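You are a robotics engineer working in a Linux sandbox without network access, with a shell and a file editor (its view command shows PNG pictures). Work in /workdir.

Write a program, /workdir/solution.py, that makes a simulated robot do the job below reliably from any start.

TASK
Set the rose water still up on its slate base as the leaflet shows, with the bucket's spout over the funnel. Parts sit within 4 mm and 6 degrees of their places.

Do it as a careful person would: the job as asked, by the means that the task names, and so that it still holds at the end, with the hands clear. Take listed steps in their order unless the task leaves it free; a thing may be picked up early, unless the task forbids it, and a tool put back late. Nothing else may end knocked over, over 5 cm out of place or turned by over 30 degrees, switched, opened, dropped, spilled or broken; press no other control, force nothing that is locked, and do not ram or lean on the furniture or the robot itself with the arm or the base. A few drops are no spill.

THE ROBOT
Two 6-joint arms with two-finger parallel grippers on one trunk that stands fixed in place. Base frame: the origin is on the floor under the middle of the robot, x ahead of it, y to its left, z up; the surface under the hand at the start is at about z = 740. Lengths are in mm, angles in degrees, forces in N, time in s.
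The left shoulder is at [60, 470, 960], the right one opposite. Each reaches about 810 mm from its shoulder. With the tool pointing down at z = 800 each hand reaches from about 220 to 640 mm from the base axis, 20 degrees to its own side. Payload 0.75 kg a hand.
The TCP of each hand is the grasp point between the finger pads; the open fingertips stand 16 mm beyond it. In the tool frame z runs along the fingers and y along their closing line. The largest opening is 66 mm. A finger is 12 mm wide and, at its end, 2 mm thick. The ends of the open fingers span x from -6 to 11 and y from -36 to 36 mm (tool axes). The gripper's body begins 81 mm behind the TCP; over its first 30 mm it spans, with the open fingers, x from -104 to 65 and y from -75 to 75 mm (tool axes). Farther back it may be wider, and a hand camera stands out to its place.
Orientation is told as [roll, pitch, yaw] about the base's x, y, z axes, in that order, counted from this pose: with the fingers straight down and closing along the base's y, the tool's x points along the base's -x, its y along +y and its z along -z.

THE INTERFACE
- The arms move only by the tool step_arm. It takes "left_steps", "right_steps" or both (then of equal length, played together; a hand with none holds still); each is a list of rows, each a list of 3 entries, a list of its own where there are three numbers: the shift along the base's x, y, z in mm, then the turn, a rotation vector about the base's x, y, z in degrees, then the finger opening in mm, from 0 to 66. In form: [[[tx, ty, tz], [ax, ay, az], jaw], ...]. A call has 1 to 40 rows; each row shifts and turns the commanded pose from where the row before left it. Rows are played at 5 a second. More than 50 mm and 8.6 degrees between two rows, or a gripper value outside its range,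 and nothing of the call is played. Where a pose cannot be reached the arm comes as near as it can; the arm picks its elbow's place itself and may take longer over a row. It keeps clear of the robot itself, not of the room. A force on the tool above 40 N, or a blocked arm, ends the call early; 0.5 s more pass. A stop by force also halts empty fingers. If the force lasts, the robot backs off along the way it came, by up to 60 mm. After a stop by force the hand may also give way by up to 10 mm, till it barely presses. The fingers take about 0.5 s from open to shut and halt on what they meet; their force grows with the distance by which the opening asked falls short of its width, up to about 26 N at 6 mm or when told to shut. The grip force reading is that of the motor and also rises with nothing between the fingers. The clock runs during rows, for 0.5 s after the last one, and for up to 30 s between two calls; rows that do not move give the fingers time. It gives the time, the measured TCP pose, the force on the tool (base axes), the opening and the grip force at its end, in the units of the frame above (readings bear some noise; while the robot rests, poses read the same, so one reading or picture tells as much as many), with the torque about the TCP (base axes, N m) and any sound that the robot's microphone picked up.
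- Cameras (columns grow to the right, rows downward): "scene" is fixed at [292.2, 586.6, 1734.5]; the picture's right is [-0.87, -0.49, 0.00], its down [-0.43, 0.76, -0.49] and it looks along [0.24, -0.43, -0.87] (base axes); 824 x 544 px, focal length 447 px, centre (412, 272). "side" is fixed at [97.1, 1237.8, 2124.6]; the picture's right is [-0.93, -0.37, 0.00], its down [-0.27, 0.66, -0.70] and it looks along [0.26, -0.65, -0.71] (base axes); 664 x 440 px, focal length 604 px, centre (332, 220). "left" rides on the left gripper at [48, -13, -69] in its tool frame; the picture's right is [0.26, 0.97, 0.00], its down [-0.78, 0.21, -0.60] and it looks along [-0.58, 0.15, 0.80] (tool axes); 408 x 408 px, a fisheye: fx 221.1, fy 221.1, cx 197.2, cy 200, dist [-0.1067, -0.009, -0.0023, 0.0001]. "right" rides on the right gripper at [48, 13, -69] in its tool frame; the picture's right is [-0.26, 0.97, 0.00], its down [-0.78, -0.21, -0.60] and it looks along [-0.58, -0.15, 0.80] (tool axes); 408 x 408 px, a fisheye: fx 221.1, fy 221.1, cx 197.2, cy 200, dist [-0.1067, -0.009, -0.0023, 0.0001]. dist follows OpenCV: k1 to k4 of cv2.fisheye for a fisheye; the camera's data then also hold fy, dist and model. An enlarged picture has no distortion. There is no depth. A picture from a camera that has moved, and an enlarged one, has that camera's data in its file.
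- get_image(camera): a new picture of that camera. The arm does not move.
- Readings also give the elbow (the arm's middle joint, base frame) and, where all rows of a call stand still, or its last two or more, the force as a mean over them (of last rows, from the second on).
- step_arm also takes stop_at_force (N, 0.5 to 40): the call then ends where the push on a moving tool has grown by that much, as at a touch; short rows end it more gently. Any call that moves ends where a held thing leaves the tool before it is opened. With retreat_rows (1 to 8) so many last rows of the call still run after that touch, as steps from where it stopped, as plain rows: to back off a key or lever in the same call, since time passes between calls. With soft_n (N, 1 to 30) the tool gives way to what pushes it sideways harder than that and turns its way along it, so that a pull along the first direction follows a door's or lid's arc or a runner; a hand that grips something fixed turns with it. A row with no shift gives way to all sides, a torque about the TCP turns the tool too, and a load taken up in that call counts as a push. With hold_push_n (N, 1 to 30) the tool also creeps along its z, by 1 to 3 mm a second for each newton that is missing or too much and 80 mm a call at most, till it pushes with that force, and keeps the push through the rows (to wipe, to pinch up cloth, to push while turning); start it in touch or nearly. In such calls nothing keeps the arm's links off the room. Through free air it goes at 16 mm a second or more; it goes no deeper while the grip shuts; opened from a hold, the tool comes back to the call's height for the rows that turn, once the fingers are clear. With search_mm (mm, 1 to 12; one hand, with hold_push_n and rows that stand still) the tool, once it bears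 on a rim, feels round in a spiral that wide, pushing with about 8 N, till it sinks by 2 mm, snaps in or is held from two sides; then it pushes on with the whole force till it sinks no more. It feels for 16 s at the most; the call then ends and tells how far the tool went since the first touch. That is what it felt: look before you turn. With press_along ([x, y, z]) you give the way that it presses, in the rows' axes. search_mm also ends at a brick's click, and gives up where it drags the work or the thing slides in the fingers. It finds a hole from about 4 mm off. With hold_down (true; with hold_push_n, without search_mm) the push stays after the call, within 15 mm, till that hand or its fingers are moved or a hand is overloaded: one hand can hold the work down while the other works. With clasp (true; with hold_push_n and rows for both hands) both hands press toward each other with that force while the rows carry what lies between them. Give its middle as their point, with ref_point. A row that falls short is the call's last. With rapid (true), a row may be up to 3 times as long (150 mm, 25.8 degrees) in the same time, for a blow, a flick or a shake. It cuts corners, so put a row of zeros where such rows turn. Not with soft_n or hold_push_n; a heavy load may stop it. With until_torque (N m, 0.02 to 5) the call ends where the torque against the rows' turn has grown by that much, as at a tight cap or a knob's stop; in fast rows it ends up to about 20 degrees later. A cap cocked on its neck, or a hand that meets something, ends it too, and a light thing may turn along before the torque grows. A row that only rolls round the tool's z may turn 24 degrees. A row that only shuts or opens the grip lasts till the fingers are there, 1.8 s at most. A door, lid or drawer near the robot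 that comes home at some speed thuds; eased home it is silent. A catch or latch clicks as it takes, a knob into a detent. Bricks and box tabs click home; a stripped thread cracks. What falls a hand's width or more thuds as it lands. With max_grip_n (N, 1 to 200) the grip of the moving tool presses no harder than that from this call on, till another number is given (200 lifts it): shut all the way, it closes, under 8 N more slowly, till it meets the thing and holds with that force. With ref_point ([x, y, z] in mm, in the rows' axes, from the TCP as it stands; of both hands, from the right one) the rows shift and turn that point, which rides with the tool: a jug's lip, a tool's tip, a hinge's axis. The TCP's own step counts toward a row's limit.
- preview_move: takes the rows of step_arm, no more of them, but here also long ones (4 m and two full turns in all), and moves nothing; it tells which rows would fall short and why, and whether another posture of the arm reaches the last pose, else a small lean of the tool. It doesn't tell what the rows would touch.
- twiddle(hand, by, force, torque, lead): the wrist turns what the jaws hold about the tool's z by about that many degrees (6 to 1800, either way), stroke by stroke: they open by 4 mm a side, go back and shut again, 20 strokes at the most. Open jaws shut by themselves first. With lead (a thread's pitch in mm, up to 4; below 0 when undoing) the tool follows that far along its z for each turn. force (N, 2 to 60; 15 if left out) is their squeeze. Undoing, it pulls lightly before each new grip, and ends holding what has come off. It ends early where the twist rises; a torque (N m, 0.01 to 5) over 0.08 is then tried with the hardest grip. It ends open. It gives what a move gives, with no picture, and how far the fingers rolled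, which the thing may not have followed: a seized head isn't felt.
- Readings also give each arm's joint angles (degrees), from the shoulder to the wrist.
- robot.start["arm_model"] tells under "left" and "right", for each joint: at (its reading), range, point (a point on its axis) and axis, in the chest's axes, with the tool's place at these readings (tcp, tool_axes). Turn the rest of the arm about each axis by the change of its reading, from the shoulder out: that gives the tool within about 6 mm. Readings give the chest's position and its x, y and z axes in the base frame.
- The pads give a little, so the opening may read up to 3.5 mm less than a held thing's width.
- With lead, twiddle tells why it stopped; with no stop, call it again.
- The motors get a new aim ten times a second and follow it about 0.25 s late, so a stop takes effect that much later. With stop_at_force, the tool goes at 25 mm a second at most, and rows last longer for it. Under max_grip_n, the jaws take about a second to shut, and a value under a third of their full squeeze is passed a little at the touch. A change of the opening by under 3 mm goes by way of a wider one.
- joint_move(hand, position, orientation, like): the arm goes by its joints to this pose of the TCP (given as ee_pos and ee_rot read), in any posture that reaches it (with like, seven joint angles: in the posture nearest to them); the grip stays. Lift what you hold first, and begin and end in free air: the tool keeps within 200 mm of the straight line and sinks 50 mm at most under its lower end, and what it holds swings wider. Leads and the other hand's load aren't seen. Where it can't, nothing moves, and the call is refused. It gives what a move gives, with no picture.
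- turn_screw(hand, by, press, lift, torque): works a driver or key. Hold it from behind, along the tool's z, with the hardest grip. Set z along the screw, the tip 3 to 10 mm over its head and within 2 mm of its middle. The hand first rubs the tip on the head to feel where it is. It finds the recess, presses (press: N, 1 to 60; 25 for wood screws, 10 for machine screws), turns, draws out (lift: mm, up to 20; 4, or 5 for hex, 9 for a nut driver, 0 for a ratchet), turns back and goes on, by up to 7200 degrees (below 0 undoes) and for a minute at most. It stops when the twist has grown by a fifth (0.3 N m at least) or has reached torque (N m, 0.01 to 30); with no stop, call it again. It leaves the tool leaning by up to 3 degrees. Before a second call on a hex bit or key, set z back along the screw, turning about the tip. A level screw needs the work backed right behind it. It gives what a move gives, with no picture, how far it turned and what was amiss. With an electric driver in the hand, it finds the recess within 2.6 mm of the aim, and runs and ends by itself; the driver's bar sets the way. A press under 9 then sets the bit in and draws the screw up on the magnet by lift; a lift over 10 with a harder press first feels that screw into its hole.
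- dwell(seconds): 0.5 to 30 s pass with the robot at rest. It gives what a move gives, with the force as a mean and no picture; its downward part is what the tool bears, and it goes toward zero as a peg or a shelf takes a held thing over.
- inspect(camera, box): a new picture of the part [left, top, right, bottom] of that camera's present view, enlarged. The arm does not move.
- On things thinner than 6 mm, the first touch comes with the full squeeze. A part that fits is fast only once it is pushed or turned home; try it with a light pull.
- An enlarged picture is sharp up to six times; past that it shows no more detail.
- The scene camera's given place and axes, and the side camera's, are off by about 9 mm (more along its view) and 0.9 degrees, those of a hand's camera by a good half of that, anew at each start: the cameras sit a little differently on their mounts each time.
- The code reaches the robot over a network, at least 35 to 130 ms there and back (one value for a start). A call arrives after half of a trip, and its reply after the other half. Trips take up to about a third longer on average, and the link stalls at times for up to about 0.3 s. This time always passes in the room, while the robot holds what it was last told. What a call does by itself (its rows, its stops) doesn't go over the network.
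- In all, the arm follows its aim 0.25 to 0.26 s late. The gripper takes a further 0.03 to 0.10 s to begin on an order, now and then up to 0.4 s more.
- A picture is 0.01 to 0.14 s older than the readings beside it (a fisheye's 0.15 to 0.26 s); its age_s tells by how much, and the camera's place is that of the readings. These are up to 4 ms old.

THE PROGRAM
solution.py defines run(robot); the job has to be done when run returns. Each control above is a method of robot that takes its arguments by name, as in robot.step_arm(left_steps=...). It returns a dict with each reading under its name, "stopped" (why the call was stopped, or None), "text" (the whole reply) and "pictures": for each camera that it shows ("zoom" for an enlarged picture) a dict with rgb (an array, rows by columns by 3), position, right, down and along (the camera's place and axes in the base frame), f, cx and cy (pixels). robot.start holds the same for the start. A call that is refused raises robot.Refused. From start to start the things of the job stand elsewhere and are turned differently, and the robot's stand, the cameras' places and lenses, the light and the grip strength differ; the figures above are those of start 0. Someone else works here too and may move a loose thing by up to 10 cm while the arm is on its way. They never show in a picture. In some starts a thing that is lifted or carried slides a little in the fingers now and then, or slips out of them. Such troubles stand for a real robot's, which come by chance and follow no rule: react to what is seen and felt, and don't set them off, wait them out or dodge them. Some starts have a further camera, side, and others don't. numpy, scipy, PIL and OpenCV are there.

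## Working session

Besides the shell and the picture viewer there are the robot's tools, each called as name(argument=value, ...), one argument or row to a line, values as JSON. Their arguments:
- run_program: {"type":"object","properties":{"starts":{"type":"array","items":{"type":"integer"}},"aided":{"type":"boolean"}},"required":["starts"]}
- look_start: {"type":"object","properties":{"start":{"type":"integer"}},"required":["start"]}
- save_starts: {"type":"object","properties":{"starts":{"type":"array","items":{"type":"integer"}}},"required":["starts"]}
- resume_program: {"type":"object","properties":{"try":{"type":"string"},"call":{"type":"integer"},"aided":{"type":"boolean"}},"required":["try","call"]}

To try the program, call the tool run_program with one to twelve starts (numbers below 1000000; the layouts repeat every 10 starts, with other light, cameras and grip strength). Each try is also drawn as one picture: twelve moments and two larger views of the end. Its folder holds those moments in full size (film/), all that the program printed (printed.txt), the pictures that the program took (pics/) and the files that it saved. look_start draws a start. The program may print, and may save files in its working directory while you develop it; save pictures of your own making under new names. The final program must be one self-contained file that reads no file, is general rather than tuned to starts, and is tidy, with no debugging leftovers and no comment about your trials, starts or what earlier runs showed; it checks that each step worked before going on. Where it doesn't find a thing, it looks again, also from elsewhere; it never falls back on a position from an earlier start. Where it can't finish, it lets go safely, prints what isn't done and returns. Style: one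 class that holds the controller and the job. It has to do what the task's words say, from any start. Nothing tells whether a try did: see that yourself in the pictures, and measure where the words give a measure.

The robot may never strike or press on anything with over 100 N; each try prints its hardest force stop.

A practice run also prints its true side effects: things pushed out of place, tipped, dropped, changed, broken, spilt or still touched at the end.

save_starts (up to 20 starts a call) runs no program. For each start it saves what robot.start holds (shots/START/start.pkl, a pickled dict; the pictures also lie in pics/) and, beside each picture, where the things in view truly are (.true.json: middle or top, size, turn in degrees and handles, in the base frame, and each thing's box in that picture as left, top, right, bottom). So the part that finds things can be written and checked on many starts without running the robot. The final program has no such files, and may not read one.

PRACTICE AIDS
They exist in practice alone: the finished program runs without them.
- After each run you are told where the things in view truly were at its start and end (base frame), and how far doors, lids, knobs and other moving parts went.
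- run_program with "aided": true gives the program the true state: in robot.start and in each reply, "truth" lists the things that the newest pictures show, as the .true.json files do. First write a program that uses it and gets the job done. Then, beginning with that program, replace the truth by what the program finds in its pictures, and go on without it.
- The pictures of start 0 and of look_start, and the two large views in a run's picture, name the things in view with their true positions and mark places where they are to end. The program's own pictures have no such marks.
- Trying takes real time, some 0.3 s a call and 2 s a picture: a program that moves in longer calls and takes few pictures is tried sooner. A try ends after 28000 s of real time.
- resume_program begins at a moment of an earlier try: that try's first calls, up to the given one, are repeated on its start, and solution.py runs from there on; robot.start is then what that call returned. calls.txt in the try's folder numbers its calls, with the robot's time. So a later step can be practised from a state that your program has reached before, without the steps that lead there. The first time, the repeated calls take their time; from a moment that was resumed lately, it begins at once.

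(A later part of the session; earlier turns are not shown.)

```bash
cd /workdir; cat dev/wrap.py; cat dev/lg.sh; cat src/b_things.py
```

```text
# ---- dev wrapper
import os, sys, types, pickle, time, json, glob, traceback
np.set_printoptions(precision=1, suppress=True, linewidth=200)
CONF = json.load(open('/workdir/dev/conf.json'))
START = int(os.getcwd().split('start')[-1])
LOG = open('log.txt', 'w', buffering=1)
T0 = time.time(); REC = open('rec.pkl', 'wb')
def log(*a): print('%4.0f/%3.0f' % (time.time() - T0, time.process_time()), *a, file=LOG)
KINDS = list_kinds(); list_kinds = lambda: KINDS
class Pk(pickle.Pickler):
    def persistent_id(s, o):
        if isinstance(o, Kind): return ('k', KINDS.index(o))
        if isinstance(o, Shape): return ('s', [k.shape for k in KINDS].index(o))
        if isinstance(o, Spy): return ('r', 0)
class Upk(pickle.Unpickler):
    def persistent_load(s, p): return KINDS[p[1]] if p[0] == 'k' else KINDS[p[1]].shape if p[0] == 's' else s.robot
    def find_class(s, m, n): return globals()[n] if n in globals() and not m.startswith(('numpy', 'scipy')) else super().find_class(m, n)
class Spy:
    def __init__(s, r): s.r, s.start, s.Refused, s.n = r, r.start, r.Refused, 0
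    def __getattr__(s, name):
        def call(**k):
            s.n += 1
            try: rep = getattr(s.r, name)(**k)
            except s.Refused as e: log('REFUSED', name, e); raise
            REC.write(pickle.dumps((s.n, name, k, {a: ({c: {x: y for x, y in p.items() if x != 'rgb'} for c, p in b.items()} if a == 'pictures' else b) for a, b in rep.items() if a != 'text'}))); REC.flush()
            if name in ('step_arm', 'joint_move'):
                h = k.get('hand') or ('left' if 'left_steps' in k else 'right'); rows = k.get(h + '_steps', [])
                log(f'#{s.n} {h[0]} rows {len(rows)} pos', np.array(rep[h + '_ee_pos']), 'F', np.array(rep[h + '_ft_force']), 'w', rep[h + '_grip_width'], rep['stopped'] or '', [l for l in rep.get('text', '').split('\n') if 'ound' in l or 'heard' in l] or '')
            return rep
        return call
CUR = dict(pic=None, im=None, name='', line='')
def flush_pic():
    if CUR['im'] is not None: cv2.imwrite(f"ov/{CUR['name']}.jpg", CUR['im']); log('  ' + CUR['name'], CUR['line'])
    CUR.update(pic=None, im=None, line='')
def mark(pic, fit, ok):
    if CUR['pic'] is not pic:
        flush_pic(); CUR.update(pic=pic, im=pic.rgb[:, :, ::-1].copy(), name=pic.tag)
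    if fit is not None and hasattr(fit, 'outline'):
        for a, b in fit.outline.pixels.astype(int):
            if 0 <= a < pic.size[0] and 0 <= b < pic.size[1]: CUR['im'][b, a] = (0, 255, 0) if ok else (0, 0, 255)
_track, _fingers = Scene.track, Scene.find_fingers
def track(s, pic, t, *a):
    s.last = None; was = t.centre; ok = _track(s, pic, t, *a); f = s.last; s.last = None
    mark(pic, f, ok)
    if f is not None: CUR['line'] += ' | %s %s q%.2f s%.2f' % (t.name[:7], {True: '+', False: '-', None: '?'}[ok], f.quality, f.share) + (' x%.0f d%.1f' % (f.surprise, norm(t.centre - was)) if hasattr(f, 'surprise') else '')
    return ok
def fingers(s, pic, arm):
    ok = _fingers(s, pic, arm); f = s.last; s.last = None; mark(pic, f, ok); CUR['line'] += ' fingers q%.2f cam %s' % (f.quality, arm.camera.local[:3, 3]); return ok
Scene.track, Scene.find_fingers = track, fingers
def _init(s, text): Exception.__init__(s, text); flush_pic(); log('>> TROUBLE', text)
Trouble.__init__ = _init
_disc = Scene.discover
def discover(s, pics, things, level, bar):
    for t in _disc(s, pics, things, level, bar):
        text = f'found {t.name} L{level} {t.centre} tilt {np.degrees(np.arccos(t.pose[2, 2])):.0f} q{t.quality:.2f}'
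        yield t
        flush_pic(); log('>>', text, '->', t.known, '%.2f' % t.quality)
Scene.discover = discover
def dkey(n):
    if 'board' in n: return n.replace(' parts', '')
    return next(k for k in ('slate', 'stand', 'pot', 'burner', 'wick holder', 'sieve', 'column', 'basket', 'dome', 'bottle', 'funnel', 'pillar', 'bucket', 'coil', 'pipe', '') if k in n)
class Dev(StillBuilder):
    def trace(s, text): flush_pic(); log('>>', text)
    def photograph(s, name, box, patch=None):
        p = super().photograph(name, box, patch); p.tag = '%04d_%s' % (s.robot.n, name); return p
    def save(s, tag):
        with open(f'ck_{tag}.pkl', 'wb') as f: Pk(f).dump((s.robot.n, s.__dict__))
        s.trace(f'CHECKPOINT {tag} call {s.robot.n}')
    def report(s):
        tr = {dkey(t['name']): t for f in glob.glob(f'/workdir/shots/{START % 10}/pics/*.true.json') for t in json.load(open(f))['things']}; out = []
        for n, t in s.scene.things.items():
            if not t.known: out.append(n + ' MISSING'); continue
            if n not in tr: log(n, t.centre); continue
            P = apply(t.pose, t.shape.point); e = (P.min(0) + P.max(0)) / 2 - tr[n]['centre'] if tr[n]['tilt'] > 2 else t.centre - tr[n]['centre']
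            tilt = np.degrees(np.arccos(t.pose[2, 2])); log(n, e, 'tilt %.0f/%.0f' % (tilt, tr[n]['tilt']))
            if norm(e) > 22 or abs(tilt - tr[n]['tilt']) > 6: out.append('%s %s t%.0f/%.0f' % (n, e, tilt, tr[n]['tilt']))
        print('survey %.0fs cpu %.0f' % (time.time() - T0, time.process_time()), out)
    def survey(s):
        if not getattr(s, 'surveyed', False): super().survey(); s.surveyed = True; s.report()
    def install(s, t):
        if t.seated and CONF.get('resume'): return
        s.save(t.name.split()[0])
        if t.name == CONF.get('stop'): raise Trouble('dev stop')
        super().install(t)
    def pick(s, t, arm, grip, tool):
        s.trace(f'PICK {t.name} {arm.name} width {grip.width} tilt {grip.tilt / DEG:.0f} cost {grip.cost:.1f} at {t.centre} q {arm.solve(tool[None])[0] / DEG}')
        super().pick(t, arm, grip, tool)
        own = inverse(tool) @ s.planned; d = twist_between(own, t.local, apply(own, grip.site[:3, 3]))
        s.trace(f'in hand: shift {d[:3]} turn {d[3:] / DEG} width {arm.opening}')
_plan = Planner.plan
def plan(s, t):
    r = _plan(s, t); Dev.planned = t.pose.copy(); log('planned', t.name, None if r is None or r[3] is None else r[3][:3, 3]); return r
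Planner.plan = plan
def run(robot):
    os.makedirs('ov', exist_ok=True); robot = Spy(robot)
    m = types.ModuleType(__name__); m.__dict__.update(globals()); sys.modules[__name__] = m
    if CONF.get('resume'):
        u = Upk(open(CONF['resume'], 'rb')); u.robot = robot; robot.n, d = u.load(); b = Dev.__new__(Dev); b.__dict__ = d
    else: b = Dev(robot); pickle.dump(robot.start, open('start.pkl', 'wb'))
    try: b.run()
    except Exception: traceback.print_exc(limit=-3)
    flush_pic(); print('end %.0fs cpu %.0f calls %d seated' % (time.time() - T0, time.process_time(), robot.n), sum(t.seated for t in b.scene.parts))
#!/bin/bash
# lg.sh run from to  (patterns)
sed -n "/$2/,/${3:-ZZZZ}/p" /workdir/runs/$1/log.txt | sed 's/  */ /g; s/\[ /[/g; s/ \]/]/g; s/ rows / r/; s/<run_path>.Trouble: //; s/^ *\([0-9]*\)\/ *[0-9]*/\1/' | cut -c1-${W:-200}


# ---------------------------------------------------------------------- things
# Lengths are in mm. A thing's own frame has its origin under the middle of its foot, z up.

TABLE, BOARD = 740.0, 9.0
COPPER, BRASS, GREY = (.52, .30, .18), (.48, .37, .15), (.325, .333, .342)
WALNUT, BEECH, PINK = (.435, .318, .247), (.405, .338, .257), (.43, .27, .32)
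AZIMUTHS = 48
SPINS = frames(about("Z", np.arange(AZIMUTHS)[:, None] * 2 * np.pi / AZIMUTHS))


def ring(inner, outer, low, high, x, y=0, colour=None):
    return Lathe([(inner, low), (outer, low), (outer, high), (inner, high)], colour, x, y)


def upright(height, width):
    """A place to pinch on the thing's own axis: its frame (z along the round piece) and width."""
    return shift((0, 0, height)), width


class Kind:
    """What is known of a thing before it is seen.

    `on` names what it stands in when it is in place, and the point of that where each of its `feet`
    lies then; `depth` is how far it sinks in there. A thing looks the
    same after 1/`fold` of a turn about its axis (0: after any turn), and the turn matters to the
    hand and the job only if it is `keyed`. Its first `core` solids, if any, look the same
    after more turns than that. Its measures hold to within `rough`.
    """

    def __init__(self, name, solids, grips=(), on=None, depth=0, feet=((0, 0, 0),), fold=0, core=0,
                 keyed=False, step=1.5, rough=.15, front=(0, 0, 0), **looks):
        self.name, self.grips, self.on, self.depth, self.feet = name, grips, on, depth, np.array(feet, float)
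        self.front, self.turns = front, SPINS[::AZIMUTHS // fold] if keyed else SPINS
        self.fold, self.keyed, self.rough, self.shape = fold, keyed, rough, Shape(solids, step, **looks)
        self.core = Shape(solids[:core], step) if core else self.shape
        self.core_fold = fold if not core else 0 if isinstance(solids[0], Lathe) else 2
        self.skin, self.broad = thin_out(self.shape.point, 9), solids[0].grid[1, 0, 0] > 10 and isinstance(solids[0], Lathe)

    @lru_cache(64)
    def rests(self, level):
        """Poses on a flat: upright (level 0), lying as it can by itself (1), or propped up anyhow (2)."""
        if level and not self.on:
            return []
        tilts = [0] if level == 0 else np.array([22, 45, 68, 90, 115, 180]) * DEG
        if level == 1:
            angles = np.arange(10, 151) * DEG
            heights = np.max((self.core.centre - self.core.point)[:, 1:] @ [np.sin(angles), np.cos(angles)], 0)
            tilts = [angles[k] for k in range(12, len(angles) - 12) if heights[k] <= heights[k - 12:k + 13].min()]
        poses = []
        for tilt in tilts:
            span = 2 * np.pi / (1 if tilt % np.pi else self.core_fold or np.inf)
            step = np.clip(10 / self.core.radius, 6 * DEG, 20 * DEG)
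            for yaw in np.linspace(0, span, max(1, round(span / step)), endpoint=False):
                rotation = about("ZX", [yaw, tilt])
                lowest = np.min(self.core.point @ rotation[2])
                if rotation[0] @ self.front <= 0:
                    poses.append(frame(rotation, np.r_[-rotation[:2] @ self.core.centre, -lowest]))
        return poses


def list_kinds():
    """The furniture of the job, then the parts in the leaflet's order."""
    def board(name, holders):
        return Kind(name, [box((-125, 125), (-145, 145), (0, BOARD), BEECH)]
                    + [ring(a, b, BOARD, top, x, y) for a, b, top, x, y in holders], fold=1, core=1, step=3, rough=.8)

    posts = [box((24.5, 28.6), (-5, 5), (11, 45), GREY, frame(turn(EZ * k * 60 * DEG))) for k in range(6)]
    bend = np.linspace(0, np.pi / 2, 8)
    leg = [(60, 15)] + list(zip(41.6 + 18.4 * np.cos(bend), 21 + 18.4 * np.sin(bend)))
    tip = [(0, 0), (3, 0), (4.2, 1.8), (4.2, 15), (0, 15)]
    along_x, leaning = turn(EY * 90 * DEG), frame(turn(EX * 60 * DEG), (0, 0, 1.5))
    panels = (((-197, 198), (7.5, 268.5)), ((-197, 198), (94, 181.5)), ((-131, -65), (7.5, 268.5)),
              ((1, 67), (94, 268.5)), ((105, 194), (26, 65)))
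    return [
        Kind("slate", [box((-150, 150), (-65, 65), (0, 17.7), GREY), ring(29.65, 33.15, 18, 28, -92),
                       ring(19.7, 23.2, 18, 23, -92), ring(22.5, 26, 18, 34, 28, colour=BRASS),
                       ring(22.75, 26.25, 18, 28, 100)], fold=1),
        board("boiler board", [(6, 10.5, 17, 18, -109)]),
        board("cooler board", [(19, 23, 17, -75, 85), (6, 10.5, 17, -104, -89), (6, 10.5, 17, 16, -89),
                               (6, 10.5, 25, 90, -88)]),
        Kind("leaflet", [box((-206, 206), (3, 185), (0, 3)), box((-206, 206), (0, 300), (-3, 0), GREY, leaning)]
             + [box(xs, ys, (-1, .3), None, leaning) for xs, ys in panels], fold=1, step=4, rough=6, front=-EY),
        Kind("burner", [Lathe([(0, 0), (17.6, 0), (19, 2), (19, 20), (15, 24), (7.2, 24), (6.2, 22.3), (6.2, 10),
                               (0, 10)], GREY)],
             [upright(17, 38), upright(19.5, 38), upright(12, 38)], {"slate": (-92, 0, 18)}, 5),
        Kind("wick holder", [Lathe([(0, 0), (3.9, 0), (5.4, 2.5), (5.4, 11.2), (8, 11.2), (8, 21.5), (7.4, 22.3),
                                    (3.3, 22.3), (3.3, 25.3), (2.6, 27), (0, 27)], BRASS)],
             [upright(17.5, 16), upright(21, 16)], {"burner": (0, 0, 12.8)}, 11.2, step=.8),
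        Kind("stand", [Lathe([(24.5, 0), (27.5, 0), (29, 2), (29, 12), (24.5, 12)], GREY),
                       Lathe([(23.1, 44), (29, 44), (29, 56), (24.5, 56), (23.1, 54)], GREY)] + posts,
             [upright(50, 58)], {"slate": (-92, 0, 18)}, 10, fold=6, clarity=.8),
        Kind("pot", [Lathe([(0, 0), (21.2, 0), (22.5, 2), (22.5, 11.7), (32, 11.7), (40.8, 19.3), (44, 32.5),
                            (41.1, 46.8), (33.2, 56.8), (26, 62), (26, 78), (24.7, 78), (23.4, 75.4), (23.4, 62.3),
                            (20, 62.3), (20, 60), (0, 30)], COPPER)],
             [upright(71, 52), upright(75, 52)], {"stand": (0, 0, 44.3)}, 11.7),
        Kind("sieve", [Lathe([(0, 0), (21.9, 0), (22.8, 1.5), (22.8, 3), (3, 3), (3, 16), (6, 16), (6, 25.7),
                              (4.7, 27), (0, 27)], COPPER)],
             [upright(21.5, 12), upright(25, 12)], {"pot": (0, 0, 62)}, 16),
        Kind("column", [Lathe([(21.1, 0), (21.3, 0), (22.5, 2), (22.5, 11.8), (26, 11.8), (26.3, 14), (26.3, 69),
                               (26, 72), (24.7, 72), (23.4, 70), (23.4, 27.5), (21.1, 27.5)], COPPER)],
             [upright(61, 52), upright(42, 52)], {"pot": (0, 0, 66.2)}, 11.8),
        Kind("basket", [Lathe([(0, 0), (20.6, 0), (22.5, 2.6), (22.5, 28.2), (0, 28.2)], (.37, .315, .315)),
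                        Lathe([(0, 28), (3, 28), (3, 47), (6, 47), (6, 56.8), (5.1, 58), (0, 58)])],
             [upright(52.5, 12), upright(56, 12), upright(18, 45)], {"column": (0, 0, 26.2)}, 45.8, clarity=.8),
        Kind("dome", [Lathe([(20, 0), (21.3, 0), (22.5, 1.8), (22.5, 11.9), (26, 11.9), (28.7, 19.2), (29, 27.3),
                             (25.2, 36.7), (18.4, 42.8), (9.5, 50), (9.5, 62), (7.5, 62), (5.6, 59.6), (5.6, 45),
                             (20, 30)], COPPER)],
             [upright(56.5, 19), upright(60, 19), upright(24, 58)], {"column": (0, 0, 60.1)}, 11.9),
        Kind("bottle", [Lathe([(0, 0), (18.7, 0), (22, 2.4), (22, 60.2), (19.2, 70.2), (8.8, 78.5), (8.8, 92),
                               (6.1, 92), (6.1, 70), (0, 70)]), ring(21, 22.25, 16, 56, 0, colour=PINK)],
             [upright(85.5, 17.6), upright(89.5, 17.6), upright(50, 44)], {"slate": (100, 0, 18)}, 10),
        Kind("funnel", [Lathe([(0, 0), (4, 0), (5.4, 3.3), (5.4, 16.3), (22, 34), (22, 43), (20.4, 43), (20.4, 34.5),
                               (2.7, 17.2), (0, 17.2)], GREY)],
             [upright(38.5, 44)], {"bottle": (0, 0, 72)}, 20),
        Kind("pillar", [Lathe([(0, 0), (20.6, 0), (21.8, 1.8), (21.8, 22.6), (15.9, 33.9), (15.9, 112.4), (26, 124.2),
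                               (26, 136), (19.7, 136), (18.3, 134.4), (18.3, 127), (0, 127)], WALNUT)],
             [upright(130, 52), upright(100, 31.8), upright(72, 31.8)], {"slate": (28, 0, 18)}, 16),
        Kind("bucket", [Lathe([(0, 0), (16, 0), (17.5, 2), (17.5, 10.2), (29, 10.2), (29, 78), (29.6, 78.8),
                               (29.6, 82), (29, 83), (27.1, 83), (27.1, 12), (0, 12)], COPPER),
                        Tube([(34, 20.8), (61.8, 18.8), (68.9, 15.7), (71.5, 9.3)], 3.2),
                        Tube([(28, 21.2), (34, 20.8)], 4.3)],
             [upright(70, 58), upright(48, 58)], {"pillar": (0, 0, 125.3)}, 10.7, fold=1, core=1, keyed=True),
        Kind("coil", [Lathe([(0, 0), (23.6, 0), (25.5, 2.4), (25.5, 3.9), (24.8, 4), (24.8, 57), (21.2, 61),
                             (18.3, 56), (18.3, 5), (0, 5)], COPPER),
                      Lathe([(0, 66.4), (4, 66.4), (9.5, 75.8), (9.5, 93), (7.4, 93), (5.4, 90.2), (5.4, 82),
                             (0, 82)], BRASS)],
             [upright(86, 19), upright(90.5, 19), upright(38, 49.6)], {"bucket": (0, 0, 12)}, 71, clarity=.85, vague=(52, 70)),
        Kind("pipe", [Tube([(-x, z) for x, z in leg] + leg[::-1], 5.5, COPPER),
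                      Lathe(tip, x=-60), Lathe(tip, x=60)],
             [(frame(along_x, (0, 0, 39.4)), 11), (shift((-60, 0, 21)), 11), (shift((60, 0, 21)), 11)],
             {"dome": (0, 0, 49), "coil": (0, 0, 81.8)}, 13, ((-60, 0, 0), (60, 0, 0)), fold=2, keyed=True),
    ]
```

```bash
cd /workdir; grep -n "wanted\|does not\|pick\|plan" runs/013_start57/log.txt | tail -150 | head -45 | cut -c1-150
```

```text
675:1752/184 >> wanted 1.6 aside 0.9 height 5.0 lean 0.4 seen [True, True]
678:1762/185 >> wanted -1.0 aside 1.4 height 3.0 lean 0.4 seen [True, True]
681:1772/185 >> wanted -1.0 aside 1.3 height 3.2 lean 0.4 seen [True, True]
684:1782/186 >> wanted -1.0 aside 1.2 height 3.0 lean 0.4 seen [True, True]
687:1792/187 >> wanted -1.0 aside 1.2 height 2.6 lean 0.6 seen [True, True]
690:1802/188 >> wanted -1.0 aside 1.4 height 2.5 lean 0.4 seen [True, True]
693:1813/189 >> wanted -1.0 aside 1.0 height 3.4 lean 0.6 seen [True, True]
696:1824/190 >> wanted -1.0 aside 0.6 height 3.2 lean 0.5 seen [True, True]
699:1836/191 >> wanted -1.0 aside 0.7 height 3.1 lean 0.5 seen [True, True]
702:1846/192 >> wanted -1.0 aside 0.2 height 3.0 lean 0.4 seen [True, True]
705:1856/192 >> wanted -1.0 aside 0.2 height 2.7 lean 0.3 seen [True, True]
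708:1866/193 >> wanted -1.0 aside 0.8 height 2.6 lean 0.4 seen [True, True]
711:1878/194 >> wanted -1.0 aside 1.0 height 2.6 lean 0.5 seen [True, True]
714:1889/195 >> wanted -1.0 aside 1.3 height 2.5 lean 0.5 seen [True, True]
717:1900/196 >> wanted -1.0 aside 0.7 height 2.4 lean 0.3 seen [True, True]
720:1911/197 >> wanted -1.0 aside 1.4 height 3.0 lean 0.4 seen [True, True]
723:1922/198 >> wanted -1.0 aside 1.6 height 2.6 lean 0.7 seen [True, True]
726:1932/198 >> wanted -1.0 aside 2.0 height 2.6 lean 0.7 seen [True, True]
729:1943/199 >> wanted -1.0 aside 1.6 height 2.4 lean 0.6 seen [True, True]
731:1952/199 >> TROUBLE the coil does not go in
741:1999/202 planned coil None
758:2048/206 >> wanted 96.0 aside 4.2 height 91.4 lean 1.3 seen [True, True]
761:2056/207 >> wanted 76.0 aside 0.8 height 75.1 lean 0.3 seen [True, True]
764:2063/208 >> wanted 65.0 aside 1.3 height 63.4 lean 0.6 seen [True, True]
767:2077/209 >> wanted 41.4 aside 1.0 height 39.3 lean 0.4 seen [True, True]
770:2089/210 >> wanted 17.3 aside 0.9 height 21.2 lean 0.2 seen [True, True]
773:2098/211 >> wanted -0.8 aside 0.6 height 2.6 lean 0.4 seen [True, True]
776:2109/212 >> wanted -1.0 aside 1.0 height 2.6 lean 0.3 seen [True, True]
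779:2119/213 >> wanted -1.0 aside 1.7 height 2.6 lean 0.7 seen [True, True]
782:2128/213 >> wanted -1.0 aside 0.9 height 2.7 lean 0.5 seen [True, True]
785:2138/214 >> wanted -1.0 aside 1.2 height 2.9 lean 0.4 seen [True, True]
788:2146/215 >> wanted -1.0 aside 0.7 height 2.5 lean 0.2 seen [True, True]
791:2156/216 >> wanted -1.0 aside 1.5 height 3.0 lean 0.6 seen [True, True]
794:2166/217 >> wanted -1.0 aside 0.9 height 2.5 lean 0.4 seen [True, True]
797:2177/218 >> wanted -1.0 aside 0.8 height 2.4 lean 0.4 seen [True, True]
800:2187/218 >> wanted -1.0 aside 0.8 height 2.4 lean 0.3 seen [True, True]
803:2197/219 >> wanted -1.0 aside 0.9 height 2.5 lean 0.4 seen [True, True]
806:2207/220 >> wanted -1.0 aside 0.9 height 2.7 lean 0.4 seen [True, True]
809:2217/221 >> wanted -1.0 aside 1.0 height 2.6 lean 0.5 seen [True, True]
812:2227/221 >> wanted -1.0 aside 1.1 height 2.6 lean 0.4 seen [True, True]
815:2238/222 >> wanted -1.0 aside 1.2 height 2.6 lean 0.6 seen [True, True]
818:2249/223 >> wanted -1.0 aside 0.7 height 2.3 lean 0.3 seen [True, True]
821:2258/224 >> wanted -1.0 aside 0.4 height 2.6 lean 0.3 seen [True, True]
824:2268/225 >> wanted -1.0 aside 1.5 height 3.2 lean 0.6 seen [True, True]
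827:2279/226 >> wanted -1.0 aside 2.2 height 2.8 lean 0.6 seen [True, True]
```

```bash
cd /workdir; for s in 50 52 53 54 55 57; do echo "== $s"; grep -B3 "TROUBLE.*not go in" runs/013_start$s/log.txt | grep "wanted\|TROUBLE" | awk '{ $1=""; printf "%s ", $0; if ($0 ~ /TROUBLE/) print "" }' | sed 's/>> //g; s/TROUBLE//; s/does not go in//; s/ \+/ /g' | cut -c1-120; done; grep CHECKP runs/013_start5[07]/log.txt | grep "coil\|bucket"
```

```text
== 50
 wanted -1.0 aside 1.5 height 2.1 lean 0.4 seen [True, True] the coil 
 wanted -1.0 aside 1.2 height 2.3 lean 0.4 seen [True, True] the coil 
 wanted -1.0 aside 1.1 height 2.1 lean 0.5 seen [True, True] the coil 
 wanted -1.0 aside 3.1 height 2.1 lean 0.9 seen [None, True] the coil 
 wanted -1.0 aside 1.4 height 2.0 lean 0.5 seen [True, True] the coil 
== 52
 wanted 16.2 aside 2.3 height 20.6 lean 0.7 seen [True, True] the wick holder 
 wanted 16.9 aside 0.7 height 18.8 lean 0.2 seen [True, True] the dome 
 wanted -1.0 aside 1.5 height 2.3 lean 0.5 seen [True, True] the funnel 
 wanted -1.0 aside 1.5 height 2.2 lean 0.4 seen [True, True] the coil 
 wanted -1.0 aside 1.3 height 2.4 lean 0.4 seen [True, True] the coil 
 wanted -1.0 aside 1.8 height 2.0 lean 0.4 seen [True, True] the coil 
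 wanted -1.0 aside 1.0 height 2.0 lean 0.3 seen [True, True] the coil 
 wanted -1.0 aside 1.6 height 2.1 lean 0.5 seen [True, True] the coil 
 wanted -1.0 aside 1.1 height 2.0 lean 0.5 seen [True, True] the coil 
== 53
 68 wanted 16.2 aside 1.2 height 16.8 lean 0.3 seen [True, True] 68 the wick holder 
 wanted -1.0 aside 1.3 height 2.0 lean 0.5 seen [True, True] the coil 
 wanted -1.0 aside 1.9 height 2.0 lean 0.5 seen [True, True] the coil 
 wanted -1.0 aside 1.0 height 1.9 lean 0.4 seen [True, True] the coil 
 wanted -1.0 aside 1.3 height 2.1 lean 0.5 seen [True, True] the coil 
 wanted -1.0 aside 2.1 height 2.0 lean 0.6 seen [True, True] the coil 
 wanted -1.0 aside 2.8 height 1.9 lean 0.7 seen [True, True] the coil 
== 54
 69 wanted 10.0 aside 1.2 height 8.0 lean 0.4 seen [True, True] 69 the burner 
 83 wanted -1.0 aside 1.3 height 3.9 lean 0.3 seen [True, True] 83 the burner 
 98 wanted 10.0 aside 1.2 height 9.0 lean 0.2 seen [True, None] 98 the burner 
== 55
 wanted -1.0 aside 1.0 height 1.8 lean 0.3 seen [True, True] the coil 
 wanted -1.0 aside 1.3 height 1.8 lean 0.4 seen [True, True] the coil 
 wanted -1.0 aside 1.2 height 2.2 lean 0.4 seen [True, True] the coil 
 wanted -1.0 aside 1.3 height 2.0 lean 0.5 seen [True, True] the coil 
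 wanted -1.0 aside 1.3 height 2.0 lean 0.6 seen [True, True] the coil 
 wanted -1.0 aside 0.7 height 1.9 lean 0.4 seen [True, True] the coil 
== 57
 61 wanted 10.0 aside 1.0 height 9.5 lean 0.2 seen [True, True] 61 the burner 
 wanted -1.0 aside 1.6 height 2.4 lean 0.6 seen [True, True] the coil 
 wanted -1.0 aside 2.2 height 2.8 lean 0.6 seen [True, True] the coil 
 wanted -1.0 aside 1.4 height 2.5 lean 0.6 seen [True, True] the coil 
 wanted -1.0 aside 1.1 height 2.3 lean 0.4 seen [True, True] the coil 
 wanted -1.0 aside 1.1 height 2.3 lean 0.4 seen [True, True] the coil 
 wanted -1.0 aside 1.9 height 2.2 lean 0.6 seen [True, True] the coil 
runs/013_start50/log.txt:1292/170 >> CHECKPOINT bucket call 348
runs/013_start50/log.txt:1396/184 >> CHECKPOINT coil call 375
runs/013_start57/log.txt:1508/162 >> CHECKPOINT bucket call 429
runs/013_start57/log.txt:1637/174 >> CHECKPOINT coil call 455
```

```bash
cd /workdir; cat src/e_scene.py
```

```text
# ----------------------------------------------------------------------- scene

AREA = np.array([(260, -700), (880, 700)])
GOOD_FIT, GOOD_FIND, GOOD_HUE = .33, .5, .085


def grid_of(xs, ys, z):
    return np.stack(np.meshgrid(xs, ys, [z]), -1).reshape(-1, 3).astype(float)


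def on_table(places, margin):
    return np.all((places[:, :2] > AREA[0] + margin) & (places[:, :2] < AREA[1]), 1)


def behind_balls(eye, covers, points):
    """Which points the balls that cover some arms hide from the eye."""
    centres, radii = np.concatenate([c[0] for c, _ in covers]) - eye, .9 * np.concatenate([r for _, r in covers])
    along = unit(points - eye) @ centres.T
    return np.any((np.sum(centres ** 2, 1) - along ** 2 < radii ** 2) & (along > 0)
                  & (along < norm(points - eye)[:, None]), 1)


class Scene:
    """All that is believed about cameras, arms and things, and how pictures change it."""

    def __init__(self, start):
        self.belief, self.lenses = Filter(), start["pictures"]
        self.arms = [Arm(self.belief, name, start) for name in ("left", "right")]
        self.fixed = [name for name in ("scene", "side") if name in self.lenses]
        self.cameras = {name: Node(self.belief, None, camera_pose(self.lenses[name]), spread((8, 8, 14), 1))
                        for name in self.fixed}
        self.cameras.update({arm.name: arm.camera for arm in self.arms})
        self.things = {kind.name: Thing(self.belief, kind) for kind in list_kinds()}
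        self.parts = [thing for thing in self.things.values() if thing.kind.on]

    def known(self, but=()):
        return [thing for thing in self.things.values() if thing.known and thing not in but]

    def other(self, arm):
        return self.arms[arm is self.arms[0]]

    def supports(self, thing):
        return [self.things[name] for name in thing.kind.on]

    def ground(self, points):
        """The height of the table, board or slate under each point."""
        heights = np.full(len(points), TABLE)
        for thing in self.known(self.parts):
            slab, (x, y, _) = thing.shape.solids[0], apply(inverse(thing.pose), points).T
            heights[slab.distance(x, y, np.ones_like(x)) < 0] = TABLE + slab.grid[..., 2].max()
        return heights

    def sockets(self, thing):
        """Where the feet of a thing belong."""
        return np.array([apply(self.things[name].pose, np.array(point)) for name, point in thing.kind.on.items()])

    def seat(self, thing):
        """Where a thing belongs: upright, and along the slate or from one of its sockets to the other."""
        sockets = self.sockets(thing)
        x, y, _ = sockets[1] - sockets[0] if len(sockets) > 1 else self.things["slate"].pose[:3, 0]
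        return frame(turn(EZ * np.arctan2(y, x)), sockets.mean(0))

    @staticmethod
    def offset(thing, goal):
        """How far the feet of a thing are beside and above the goal, and by what angle it is turned from it."""
        kind, pose = thing.kind, thing.pose
        goal = max(goal @ kind.turns, key=lambda turned: turned[:3, 0] @ pose[:3, 0])
        miss = apply(pose, kind.feet) - apply(goal, kind.feet)
        angles = angle_between(pose[:3, :3].T, goal[:3, :3].T)
        return norm(miss[:, :2]).max(), miss[:, 2].max(), angles.max() if kind.keyed else angles[2]

    def doubt(self, thing, node, point):
        """The standard error of a point of a thing as seen from another frame, in its worst direction."""
        rows = (thing.jacobian(point) - node.jacobian(point))[:3]
        return np.sqrt(np.linalg.eigvalsh(rows @ self.belief.covariance @ rows.T)[-1])

    def note_resting(self, thing):
        """Takes in that a loose thing touches the flat under it, and stands upright if it nearly does."""
        def touching():
            points = apply(thing.pose, thing.shape.point[::3])
            gaps = points[:, 2] - self.ground(points)
            return thing.jacobian(points[np.argmin(gaps)])[2:3], -gaps.min(keepdims=True), np.array([[.8 ** 2]])

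        def standing():
            return thing.jacobian(thing.centre)[3:5], cross(thing.pose[:3, 2], EZ)[:2], np.eye(2) * (.8 * DEG) ** 2

        if thing.kind.broad and norm(standing()[1]) < 6 * DEG and self.belief.surprise(*standing()) < 12:
            self.belief.update(standing)
        if abs(touching()[1][0]) < 4.5:
            self.belief.update(touching)

    def note_pinched(self, thing, arm):
        """Takes in that the fingers have shut on a thing: they hold it midway, square to their closing line."""
        def measure():
            site, tool = thing.pose @ arm.grip.site, arm.tool.pose
            closing, rows = tool[:3, 1], thing.jacobian(site[:3, 3]) - arm.tool.jacobian(site[:3, 3])
            return (np.array([closing @ rows[:3], cross(site[:3, 2], closing) @ rows[3:]]),
                    -np.array([site[:3, 3] - tool[:3, 3], site[:3, 2]]) @ closing, np.diag([.5, 1.5 * DEG]) ** 2)
        axes = both(arm.tool.pose[:3, :3])
        thing.hand_to(arm.tool, axes @ spread((1.5, 5, 1.5), 5) @ axes.T)
        self.belief.update(measure)

    def note_seated(self, thing):
        """Takes in that a thing stands upright in its socket."""
        support = self.supports(thing)[0]

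        def measure():
            socket, pose = self.sockets(thing)[0], thing.pose
            foot, own = apply(pose, thing.kind.feet), thing.jacobian(socket)
            return (np.vstack([(own - support.jacobian(socket))[:3], own[3:5]]),
                    np.r_[socket - foot[np.argmin(norm(foot - socket))], cross(pose[:3, 2], EZ)[:2]],
                    spread((.8, .8, .5), .5)[:5, :5])
        thing.hand_to(support, spread(.01, .01))
        self.belief.update(measure)
        thing.seated = True

    def window(self, name, points, margin):
        """The part of a camera's picture that shows the points with a margin in mm, or None."""
        lens, points = self.lenses[name], apply(inverse(self.cameras[name].pose), points)
        size, middle = np.array(lens["rgb"].shape[1::-1]), np.array([lens["cx"], lens["cy"]])
        scale, widest = 1 / np.maximum(points[:, 2], 1), np.inf
        if lens.get("model") == "fisheye":
            angles = np.r_[angle_between(points, EZ).clip(0, 70 * DEG), 60 * DEG]
            radii = angles * np.polyval(np.r_[lens["dist"][::-1], 1], angles ** 2)
            scale, widest = radii[:-1] / (norm(points[:, :2]) + 1e-9), radii[-1] * lens["f"]
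        pixels = lens["f"] * points[:, :2] * scale[:, None]
        keep = np.all((pixels > -middle) & (pixels < size - middle), 1) & (norm(pixels) < .95 * widest) & (points[:, 2] > 20)
        if not keep.any():
            return None
        pixels, pad = pixels[keep], margin * lens["f"] / norm(points[keep])[:, None]
        low, high = (pixels - pad).min(0), (pixels + pad).max(0)
        half = np.clip(high - low, size / 6, size) / 2
        corners = np.clip((low + high) / 2, half - middle, size - middle - half) + np.outer([-1, 1], half)
        farthest = np.abs(corners).max(0)
        farthest *= min(1, widest / norm(farthest))
        corners = np.clip(corners, -farthest, farthest) + middle
        return corners.round().astype(int).ravel().tolist() if np.all(corners[1] - corners[0] > 20) else None

    def in_sight(self, name, thing):
        """The points of a thing that nothing else hides from a camera."""
        camera, points = self.cameras[name], apply(thing.pose, thing.kind.skin)
        return points[~self.screen(camera.pose[:3, 3], [thing], self.carrier(camera))(points)]

    def carrier(self, camera):
        return next((arm for arm in self.arms if arm.camera is camera), None)

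    def screen(self, eye, but=(), behind=None, arms=None):
        """A test for which points are hidden from an eye, which may ride `behind` the fingers of an arm."""
        bodies = [(thing.shape, inverse(thing.pose), -.3 if thing.parent is None else .3) for thing in self.known(but)]
        if behind:
            bodies.append((finger_shape(round(behind.opening)), inverse(behind.tool.pose), 1))
        covers = [arm.balls(arm.joints[None], round(arm.opening)) for arm in arms or self.arms if arm is not behind]

        def hidden(points):
            rays, found = unit(points - eye), behind_balls(eye, covers, points)
            for shape, into, margin in bodies:
                middle = shape.centre - apply(into, eye)
                if np.any(norm(cross(rays @ into[:3, :3].T, middle)) < shape.radius):
                    found[~found] = shape.hides(apply(into, points[~found]), apply(into, eye), margin)
            return found
        return hidden

    def screen_of(self, picture, thing):
        """The same for a picture, with points in its camera's frame."""
        pose = picture.camera.pose
        hidden = self.screen(pose[:3, 3], [thing], self.carrier(picture.camera))
        return lambda points: hidden(apply(pose, points))

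    def relative(self, node, shape, camera):
        """A node's pose in a camera's frame, and how the filter's errors move it there."""
        view, pivot = inverse(camera.pose), apply(node.pose, shape.centre)
        return view @ node.pose, both(view[:3, :3]) @ (node.jacobian(pivot) - camera.jacobian(pivot))

    def measurement(self, node, shape, camera, fit, floor):
        """The fit as the filter takes it in; `floor` is what it cannot know, however clear the edges."""
        values, axes = np.linalg.eigh(fit.information + 1e-6 * np.eye(6))
        root = np.sqrt(values)[:, None] * axes.T

        def measure():
            pose, jacobian = self.relative(node, shape, camera)
            twist = twist_between(pose, fit.pose, apply(pose, shape.centre))
            return root @ jacobian, root @ twist + axes.T @ fit.pull / np.sqrt(values), np.eye(6) + root @ floor @ root.T
        return measure

    def take_in(self, thing, picture, fit):
        """Corrects the beliefs by a fit. One that they cannot explain is dropped, or if clear, the thing has moved."""
        kind, centre = thing.kind, apply(fit.pose, thing.shape.centre)
        rough = np.hypot(kind.rough, .6 * centre[2] / picture.f) * (1 + 10 * max(0, .58 - fit.quality))
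        floor = spread(rough, max(1.5 * rough / kind.shape.radius / DEG, .08))
        floor[:3, :3] += np.outer(centre, centre) * (rough / kind.shape.radius) ** 2
        if not kind.fold:
            floor[3:, 3:] += 100 * np.outer(fit.pose[:3, 2], fit.pose[:3, 2])
        surprise = fit.surprise = self.belief.surprise(*self.measurement(thing, thing.shape, picture.camera, fit, floor)())
        if surprise > 25:
            if min(fit.quality + .1, fit.share) < (.7 if thing.seated or not kind.on else .55):
                return False
            thing.loosen(spread(6, 5) if kind.on else spread((10, 10, .1), (.02, .02, 3)))
        elif surprise > 9:
            floor *= (surprise / 9) ** 2
        self.belief.update(self.measurement(thing, thing.shape, picture.camera, fit, floor))
        if kind.on and thing.parent is None:
            self.note_resting(thing)
        thing.quality = fit.quality
        return True

    def track(self, picture, thing, slack=2.0, bar=GOOD_FIT):
        """Looks for a thing about where it is believed: True if seen, False if not, None if that cannot be told."""
        guess, jacobian = self.relative(thing, thing.shape, picture.camera)
        radius = thing.shape.radius
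        least, small = min(.14, 10 / radius), radius * picture.f < 18 * apply(guess, thing.shape.centre)[2]
        if small or picture.shows(apply(guess, thing.kind.skin)).mean() < least:
            return None
        leeway = 1.5 * jacobian @ self.belief.covariance @ jacobian.T + spread(slack, min(slack, 100 * slack / radius))
        fit = fit_near(picture, thing.shape, guess, leeway, self.screen_of(picture, thing))
        self.last = fit
        if fit.share > least and fit.quality > bar + .25 * max(0, .6 - fit.share) and self.take_in(thing, picture, fit):
            return True
        return False if fit.share > .6 else None

    def find_fingers(self, picture, arm):
        """Learns from the edges of its own fingers where a hand's camera sits."""
        shape = finger_shape(round(arm.opening))
        guess, jacobian = self.relative(arm.tool, shape, arm.camera)
        back = inverse(guess)
        fit = fit_near(picture, shape, guess, jacobian @ self.belief.covariance @ jacobian.T + spread(.3, .1),
                       lambda points: apply(back, points)[:, 2] < -22, 4)
        self.last = fit
        if fit.quality > GOOD_FIT:
            self.belief.update(self.measurement(arm.tool, shape, arm.camera, fit, spread(.5, .5)))
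        return fit.quality > GOOD_FIT

    def explain(self, picture):
        """Takes the edges of all that is known out of the picture, so that searches see only the rest."""
        mask = np.zeros(picture.rgb.shape[:2], "u1")
        for thing in [thing for thing in self.known() if thing not in picture.explained]:
            pose = inverse(picture.camera.pose) @ thing.pose
            picture.explained.add(thing)
            if picture.shows(apply(pose, thing.kind.skin)).any():
                fit = Fit(picture, thing.shape, pose, spread(3, 1), lambda points: points[:, 2] < 0, pose)
                pose = fit.pose if fit.quality > GOOD_FIT else pose
                for pixel in np.clip(Outline(picture, thing.shape, pose, None, 900).pixels, -99, 9999).astype(int):
                    cv2.circle(mask, pixel.tolist(), 2, 1, -1)
                for solid in thing.shape.solids:
                    if solid.grid[..., 2].max() > (0 if thing.kind.on else 50) and not isinstance(solid, Tube):
                        corners = np.clip(picture.pixels(apply(pose, solid.grid)), -9999, 9999)
                        cv2.fillConvexPoly(mask, cv2.convexHull(corners.reshape(-1, 2).astype("i4")), 1)
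        if mask.any():
            picture.erase(mask > 0)

    def peaks(self, picture, kind, level):
        """The places in the picture's patch of table where the kind's edges are best met: (score, pose)."""
        (x, y), (deep, wide) = picture.patch
        step = 3 if kind.on else 9
        places = grid_of(np.arange(x - deep, x + deep, step), np.arange(y - wide, y + wide, step), TABLE)
        places, rests = places[on_table(places, 0 if kind.on else 60)], kind.rests(level)
        places[:, 2] = self.ground(places) if kind.on else TABLE
        middles = apply(inverse(picture.camera.pose), places + EZ * apply(rests[0], kind.core.centre)[2])
        keep = picture.shows(middles)
        if kind.on and keep.any():
            keep[keep] = picture.busy(middles[keep], kind.core.radius)
        if keep.any():
            places = places[keep]
            scores, best = scan(picture, kind.core, rests, places)
            for _ in range(4):
                peak = np.argmax(scores)
                yield scores[peak], shift(places[peak]) @ rests[best[peak]]
                scores[norm(places - places[peak]) < .4 * kind.core.radius] = -1

    def candidates(self, pictures, thing, level):
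        """Fits of a thing at rest anywhere in the pictures, with what each is worth."""
        kind, tried = thing.kind, 0
        peaks = [(*peak, picture) for picture in pictures for peak in self.peaks(picture, kind, level)]
        peaks.sort(key=lambda peak: -peak[0])
        for score, rest, picture in peaks:
            view, hidden, detail = inverse(picture.camera.pose), self.screen_of(picture, thing), 0
            if score < max(.14, .65 * peaks[0][0]) or tried > 3:
                return
            if hidden(apply(view @ shift(3 * EZ) @ rest, kind.skin[::1 + len(kind.skin) // 100])).mean() > .65:
                continue
            leeway = spread((3, 3, 5), 8) if kind.on else spread((8, 8, .2), (.05, .05, 3))
            doubt = picture.camera.jacobian(rest[:3, 3])[2:5]
            leeway[2:5, 2:5] += doubt @ self.belief.covariance @ doubt.T
            fit = fit_near(picture, kind.core, view @ rest, both(view[:3, :3]) @ leeway @ both(view[:3, :3]).T, hidden, 1)
            tried += 1
            if fit.quality > GOOD_FIT and fit.share > .45 and fit.pose[:3, 2] @ (view @ rest)[:3, 2] > np.cos(32 * DEG):
                if kind.core is not kind.shape:
                    detail, spin = best_spin(picture, kind, fit.pose)
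                    rest, fit.pose = rest @ spin, fit.pose @ spin
                miss = picture.colour_miss(kind.shape, fit.pose, hidden)
                if miss < GOOD_HUE:
                    worth = (fit.quality - .2 - miss + 2 * detail) * np.sqrt(fit.share * min(kind.shape.radius, 50))
                    yield worth, thing, picture, rest, fit

    def discover(self, pictures, things, level, bar):
        """Finds things in the pictures and gives each in turn; the clearest come first and keep others off."""
        things = [thing for thing in things if not thing.known and thing.kind.rests(level)]
        for picture in pictures if things else ():
            self.explain(picture)
        found = [one for thing in things for one in self.candidates(pictures, thing, level)]
        for _, thing, picture, rest, fit in sorted(found, key=lambda one: -one[0]):
            pose = picture.camera.pose @ fit.pose
            if thing.known or fit.quality < bar or self.clashes(thing, pose):
                continue
            fit = Fit(picture, thing.shape, fit.pose, spread(2, 2), self.screen_of(picture, thing), fit.pose)
            if fit.quality < .8 * bar or fit.share < .4:
                continue
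            if thing.kind.on:
                points = apply(pose, thing.kind.skin)
                thing.put(shift(EZ * np.max(self.ground(points) - points[:, 2])) @ pose, spread((40, 40, 5), 15))
            else:
                thing.put(rest, spread((60, 60, .2), (.04, .04, 20)))
            thing.known = self.take_in(thing, picture, fit)
            if thing.known:
                yield thing

    def clashes(self, thing, pose):
        """Whether the thing at this pose would stand in another one."""
        points = apply(pose, thing.kind.skin)
        for other in self.known([thing]):
            if thing.kind.on and other.kind.on:
                mine = np.mean(other.shape.distance(apply(inverse(other.pose), points)) < 3)
                theirs = np.mean(thing.shape.distance(apply(inverse(pose) @ other.pose, other.kind.skin)) < 3)
                if max(mine, theirs) > .3:
                    return True
            elif not thing.kind.on and not other.kind.on and norm(other.centre - apply(pose, thing.shape.centre)) < 160:
                return True
        return False


def best_spin(picture, kind, pose):
    """The turn about its own axis at which a thing's edges beyond its core are best met, and how well."""
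    spins, scores = frames(about("Z", np.arange(0, 360 / kind.fold, 180 if kind.core_fold else 6)[:, None] * DEG)), []
    for spin in spins:
        outline = Outline(picture, kind.shape, pose @ spin, None, 100)
        off = kind.core.distance(apply(inverse(pose @ spin), outline.points)) > 1
        x, y = outline.pixels[off].T[..., None]
        scores.append(off.mean() * picture.agreement(x, y, outline.normals[off], 2)[0] if off.any() else 0)
    return max(scores), spins[np.argmax(scores)]
```

```bash
cd /workdir; f() { grep ">>" runs/013_start$1/log.txt | sed -n "/CHECKPOINT $2/,/CHECKPOINT $3/p" | sed 's/^[^>]*>> //; s/wanted /w/; s/ aside / a/; s/ height / h/; s/ lean / l/; s/ seen \[True, True\]//; s/ seen//; s/  */ /g' | head -${4:-100} | tr '\n' ';' | cut -c1-2600; echo; echo; }; f 54 burner wick 62; f 57 burner wick 45; f 52 wick stand 45
```

```text
CHECKPOINT burner call 53;PICK burner right width 38 tilt 45 cost 2.4 at [660.1 -86.9 752.1] q [ 34.2 63.4 52.3 -15.8 20.2 21.1];in hand: shift [-0.2 0. -0.2] turn [-0.2 -0.6 -0.2] width 36.2;w30.0 a1.2 h27.9 l0.3;w10.0 a0.9 h13.4 l0.2;w-1.0 a2.6 h4.3 l0.7;w10.0 a1.2 h6.6 l0.2;w-1.0 a1.5 h3.0 l0.7;w10.0 a0.8 h9.3 l0.3;w-1.0 a2.3 h4.1 l0.6;w10.0 a0.9 h8.0 l0.2;w-1.0 a1.2 h3.6 l0.3;w10.0 a1.4 h8.8 l0.2;w-1.0 a2.2 h5.1 l0.6;w10.0 a0.4 h9.2 l0.1;w-1.0 a3.1 h5.2 l0.7;w10.0 a0.7 h9.2 l0.0;w-1.0 a1.6 h4.8 l0.4;w10.0 a0.9 h10.1 l0.3;w-1.0 a2.9 h5.1 l0.7;w10.0 a0.8 h9.1 l0.0;w-1.0 a1.6 h3.4 l0.4;w10.0 a1.4 h11.2 l0.5;w-1.0 a2.0 h4.3 l0.4;w10.0 a0.9 h9.8 l0.2;w-1.0 a1.1 h4.8 l0.3;w10.0 a1.2 h8.0 l0.4;TROUBLE the burner does not go in;TROUBLE the burner cannot be set down as it lies in the hand;PICK burner right width 38 tilt 45 cost 2.4 at [649.7 -59.5 752.1] q [ 33.4 65.2 48.5 13.3 21.4 -16.8];in hand: shift [ 2. -0.1 1.2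] turn [-0.1 0.2 -0.2] width 36.7;w30.0 a0.6 h28.7 l0.3;w10.0 a1.9 h14.3 l0.3;w10.0 a0.8 h9.9 l0.2;w-1.0 a1.8 h4.0 l0.3;w10.0 a1.2 h7.3 l0.3;w-1.0 a1.8 h4.1 l0.3;w10.0 a1.1 h8.3 l0.5;w-1.0 a0.7 h2.9 l0.2;w10.0 a0.5 h8.8 l0.4;w-1.0 a1.7 h4.1 l0.5;w10.0 a0.9 h9.8 l0.1;w-1.0 a2.1 h4.7 l0.4;w10.0 a1.3 h10.0 l0.2;w-1.0 a2.0 h4.3 l0.5;w10.0 a0.4 h8.8 l0.3;w-1.0 a2.4 h4.9 l0.8;w10.0 a1.6 h12.2 l0.4;w-1.0 a3.1 h5.3 l1.0;w10.0 a0.5 h9.7 l0.2;w-1.0 a1.7 h4.1 l0.6;w10.0 a1.2 h11.0 l0.3;w-1.0 a1.1 h3.4 l0.4;w10.0 a0.2 h10.5 l0.2;w-1.0 a1.3 h3.9 l0.3;TROUBLE the burner does not go in;TROUBLE the burner cannot be set down as it lies in the hand;PICK burner right width 38 tilt 45 cost 2.4 at [649.8 -58.9 752.1] q [ 32.5 65.6 47.6 20.4 23. -26.5];in hand: shift [2.2 0. 1.3] turn [-0.1 0.4 0.2] width 36.9;w30.0 a0.4 h28.4 l0.1;w10.0 a2.5 h14.6 l0.6;w10.0 a1.4 h12.1 l0.5;


CHECKPOINT burner call 54;PICK burner left width 38 tilt 0 cost 2.4 at [467.5 375. 761. ] q [-11.5 30.5 103.6 -4.9 45.8 3.7];in hand: shift [-0.5 -0. -1.1] turn [-0.1 0.5 0.1] width 35.9;w30.0 a2.1 h29.0 l0.4;w10.0 a0.4 h9.6 l0.5;w-1.0 a0.6 h1.6 l0.3;w10.0 a1.7 h3.6 l0.4;w-1.0 a0.3 h2.1 l0.2;w10.0 a1.1 h7.9 l0.5;w-1.0 a1.1 h1.7 l0.2;w10.0 a0.1 h10.0 l0.4;w-1.0 a0.5 h1.9 l0.3;w10.0 a2.5 h11.4 l0.5;w10.0 a2.6 h5.8 l0.4;w10.0 a0.9 h11.3 l0.2;w-1.0 a1.0 h1.8 l0.3;w10.0 a1.6 h10.1 l0.2;w-1.0 a1.0 h3.9 l0.4;w10.0 a0.3 h8.9 l0.2;w-1.0 a0.4 h2.6 l0.2;w10.0 a0.5 h10.3 l0.2;w-1.0 a0.7 h3.6 l0.6;w10.0 a1.6 h12.0 l0.3;w-1.0 a1.1 h1.6 l0.3;w10.0 a1.3 h8.4 l0.1;w-1.0 a1.5 h4.6 l0.3;w10.0 a1.0 h9.5 l0.2;TROUBLE the burner does not go in;TROUBLE the burner cannot be set down as it lies in the hand;TROUBLE the burner cannot be set down as it lies in the hand;PICK burner left width 38 tilt 0 cost 2.4 at [491.5 98.9 752.2] q [-39.2 57.6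 51.5 -4.9 70.7 40.8];in hand: shift [ 2.4 -0.1 1.4] turn [ 0.2 0.5 -0.3] width 36.7;w30.0 a2.2 h28.7 l0.3;w10.0 a1.8 h9.2 l0.3;w10.0 a2.6 h10.2 l0.6;w10.0 a2.0 h7.2 l0.4;w10.0 a4.3 h15.2 l0.6;w10.0 a0.6 h8.9 l0.2;w-1.0 a0.9 h1.2 l0.2;check a0.7 h0.2 l0.3 [True, None, True];CHECKPOINT wick call 157;


CHECKPOINT wick call 115;PICK wick holder left width 16 tilt 50 cost 2.4 at [612.4 276.6 753.4] q [ -33.8 50.6 82.5 75.2 45. -112.9];in hand: shift [ 1. 0. -1.5] turn [-0. -0.6 0.5] width 14.6;w36.2 a2.1 h37.7 l0.4;w16.2 a1.9 h18.4 l0.8;w16.2 a1.2 h16.3 l0.1;w5.2 a1.8 h12.0 l1.1;w16.2 a2.2 h9.6 l0.6;w16.2 a1.1 h16.0 l0.4;w5.2 a0.5 h9.9 l0.5;w16.2 a0.3 h12.3 l0.2;w5.2 a0.6 h11.0 l0.3;w16.2 a0.8 h17.7 l0.4;w5.2 a2.1 h13.2 l0.9;w16.2 a1.0 h15.1 l0.1;w5.2 a1.6 h12.8 l0.4;w16.2 a2.3 h10.2 l0.8;w16.2 a1.7 h13.2 l0.6;w16.2 a1.9 h14.5 l0.4;w16.2 a1.4 h16.9 l0.2;w5.2 a4.1 h17.6 l1.2;w16.2 a0.7 h14.3 l0.4;w5.2 a2.3 h13.9 l0.6;w16.2 a0.3 h15.4 l0.2;w5.2 a3.7 h17.9 l1.1;w16.2 a2.4 h14.2 l0.7;w16.2 a2.3 h20.6 l0.7;TROUBLE the wick holder does not go in;found pipe L0 [307.9 83.5 771.3] tilt 10 q0.65 -> True 0.64;PICK wick holder right width 16 tilt 15 cost 2.4 at [412. -61.1 753.6] q [51.3 41.2 86.3 -4.2 35. 1.7];in hand: shift [-0.7 -0.3 -0.5] turn [-0.6 2. 0.3] width 14.6;w36.2 a0.9 h36.1 l0.4;w16.2 a2.6 h15.9 l0.2;w16.2 a0.4 h17.5 l0.3;w5.2 a0.6 h3.4 l0.1;w-1.0 a1.1 h0.0 l0.3;check a0.2 h-0.4 l0.7 [True, True, None];CHECKPOINT stand call 220;
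```

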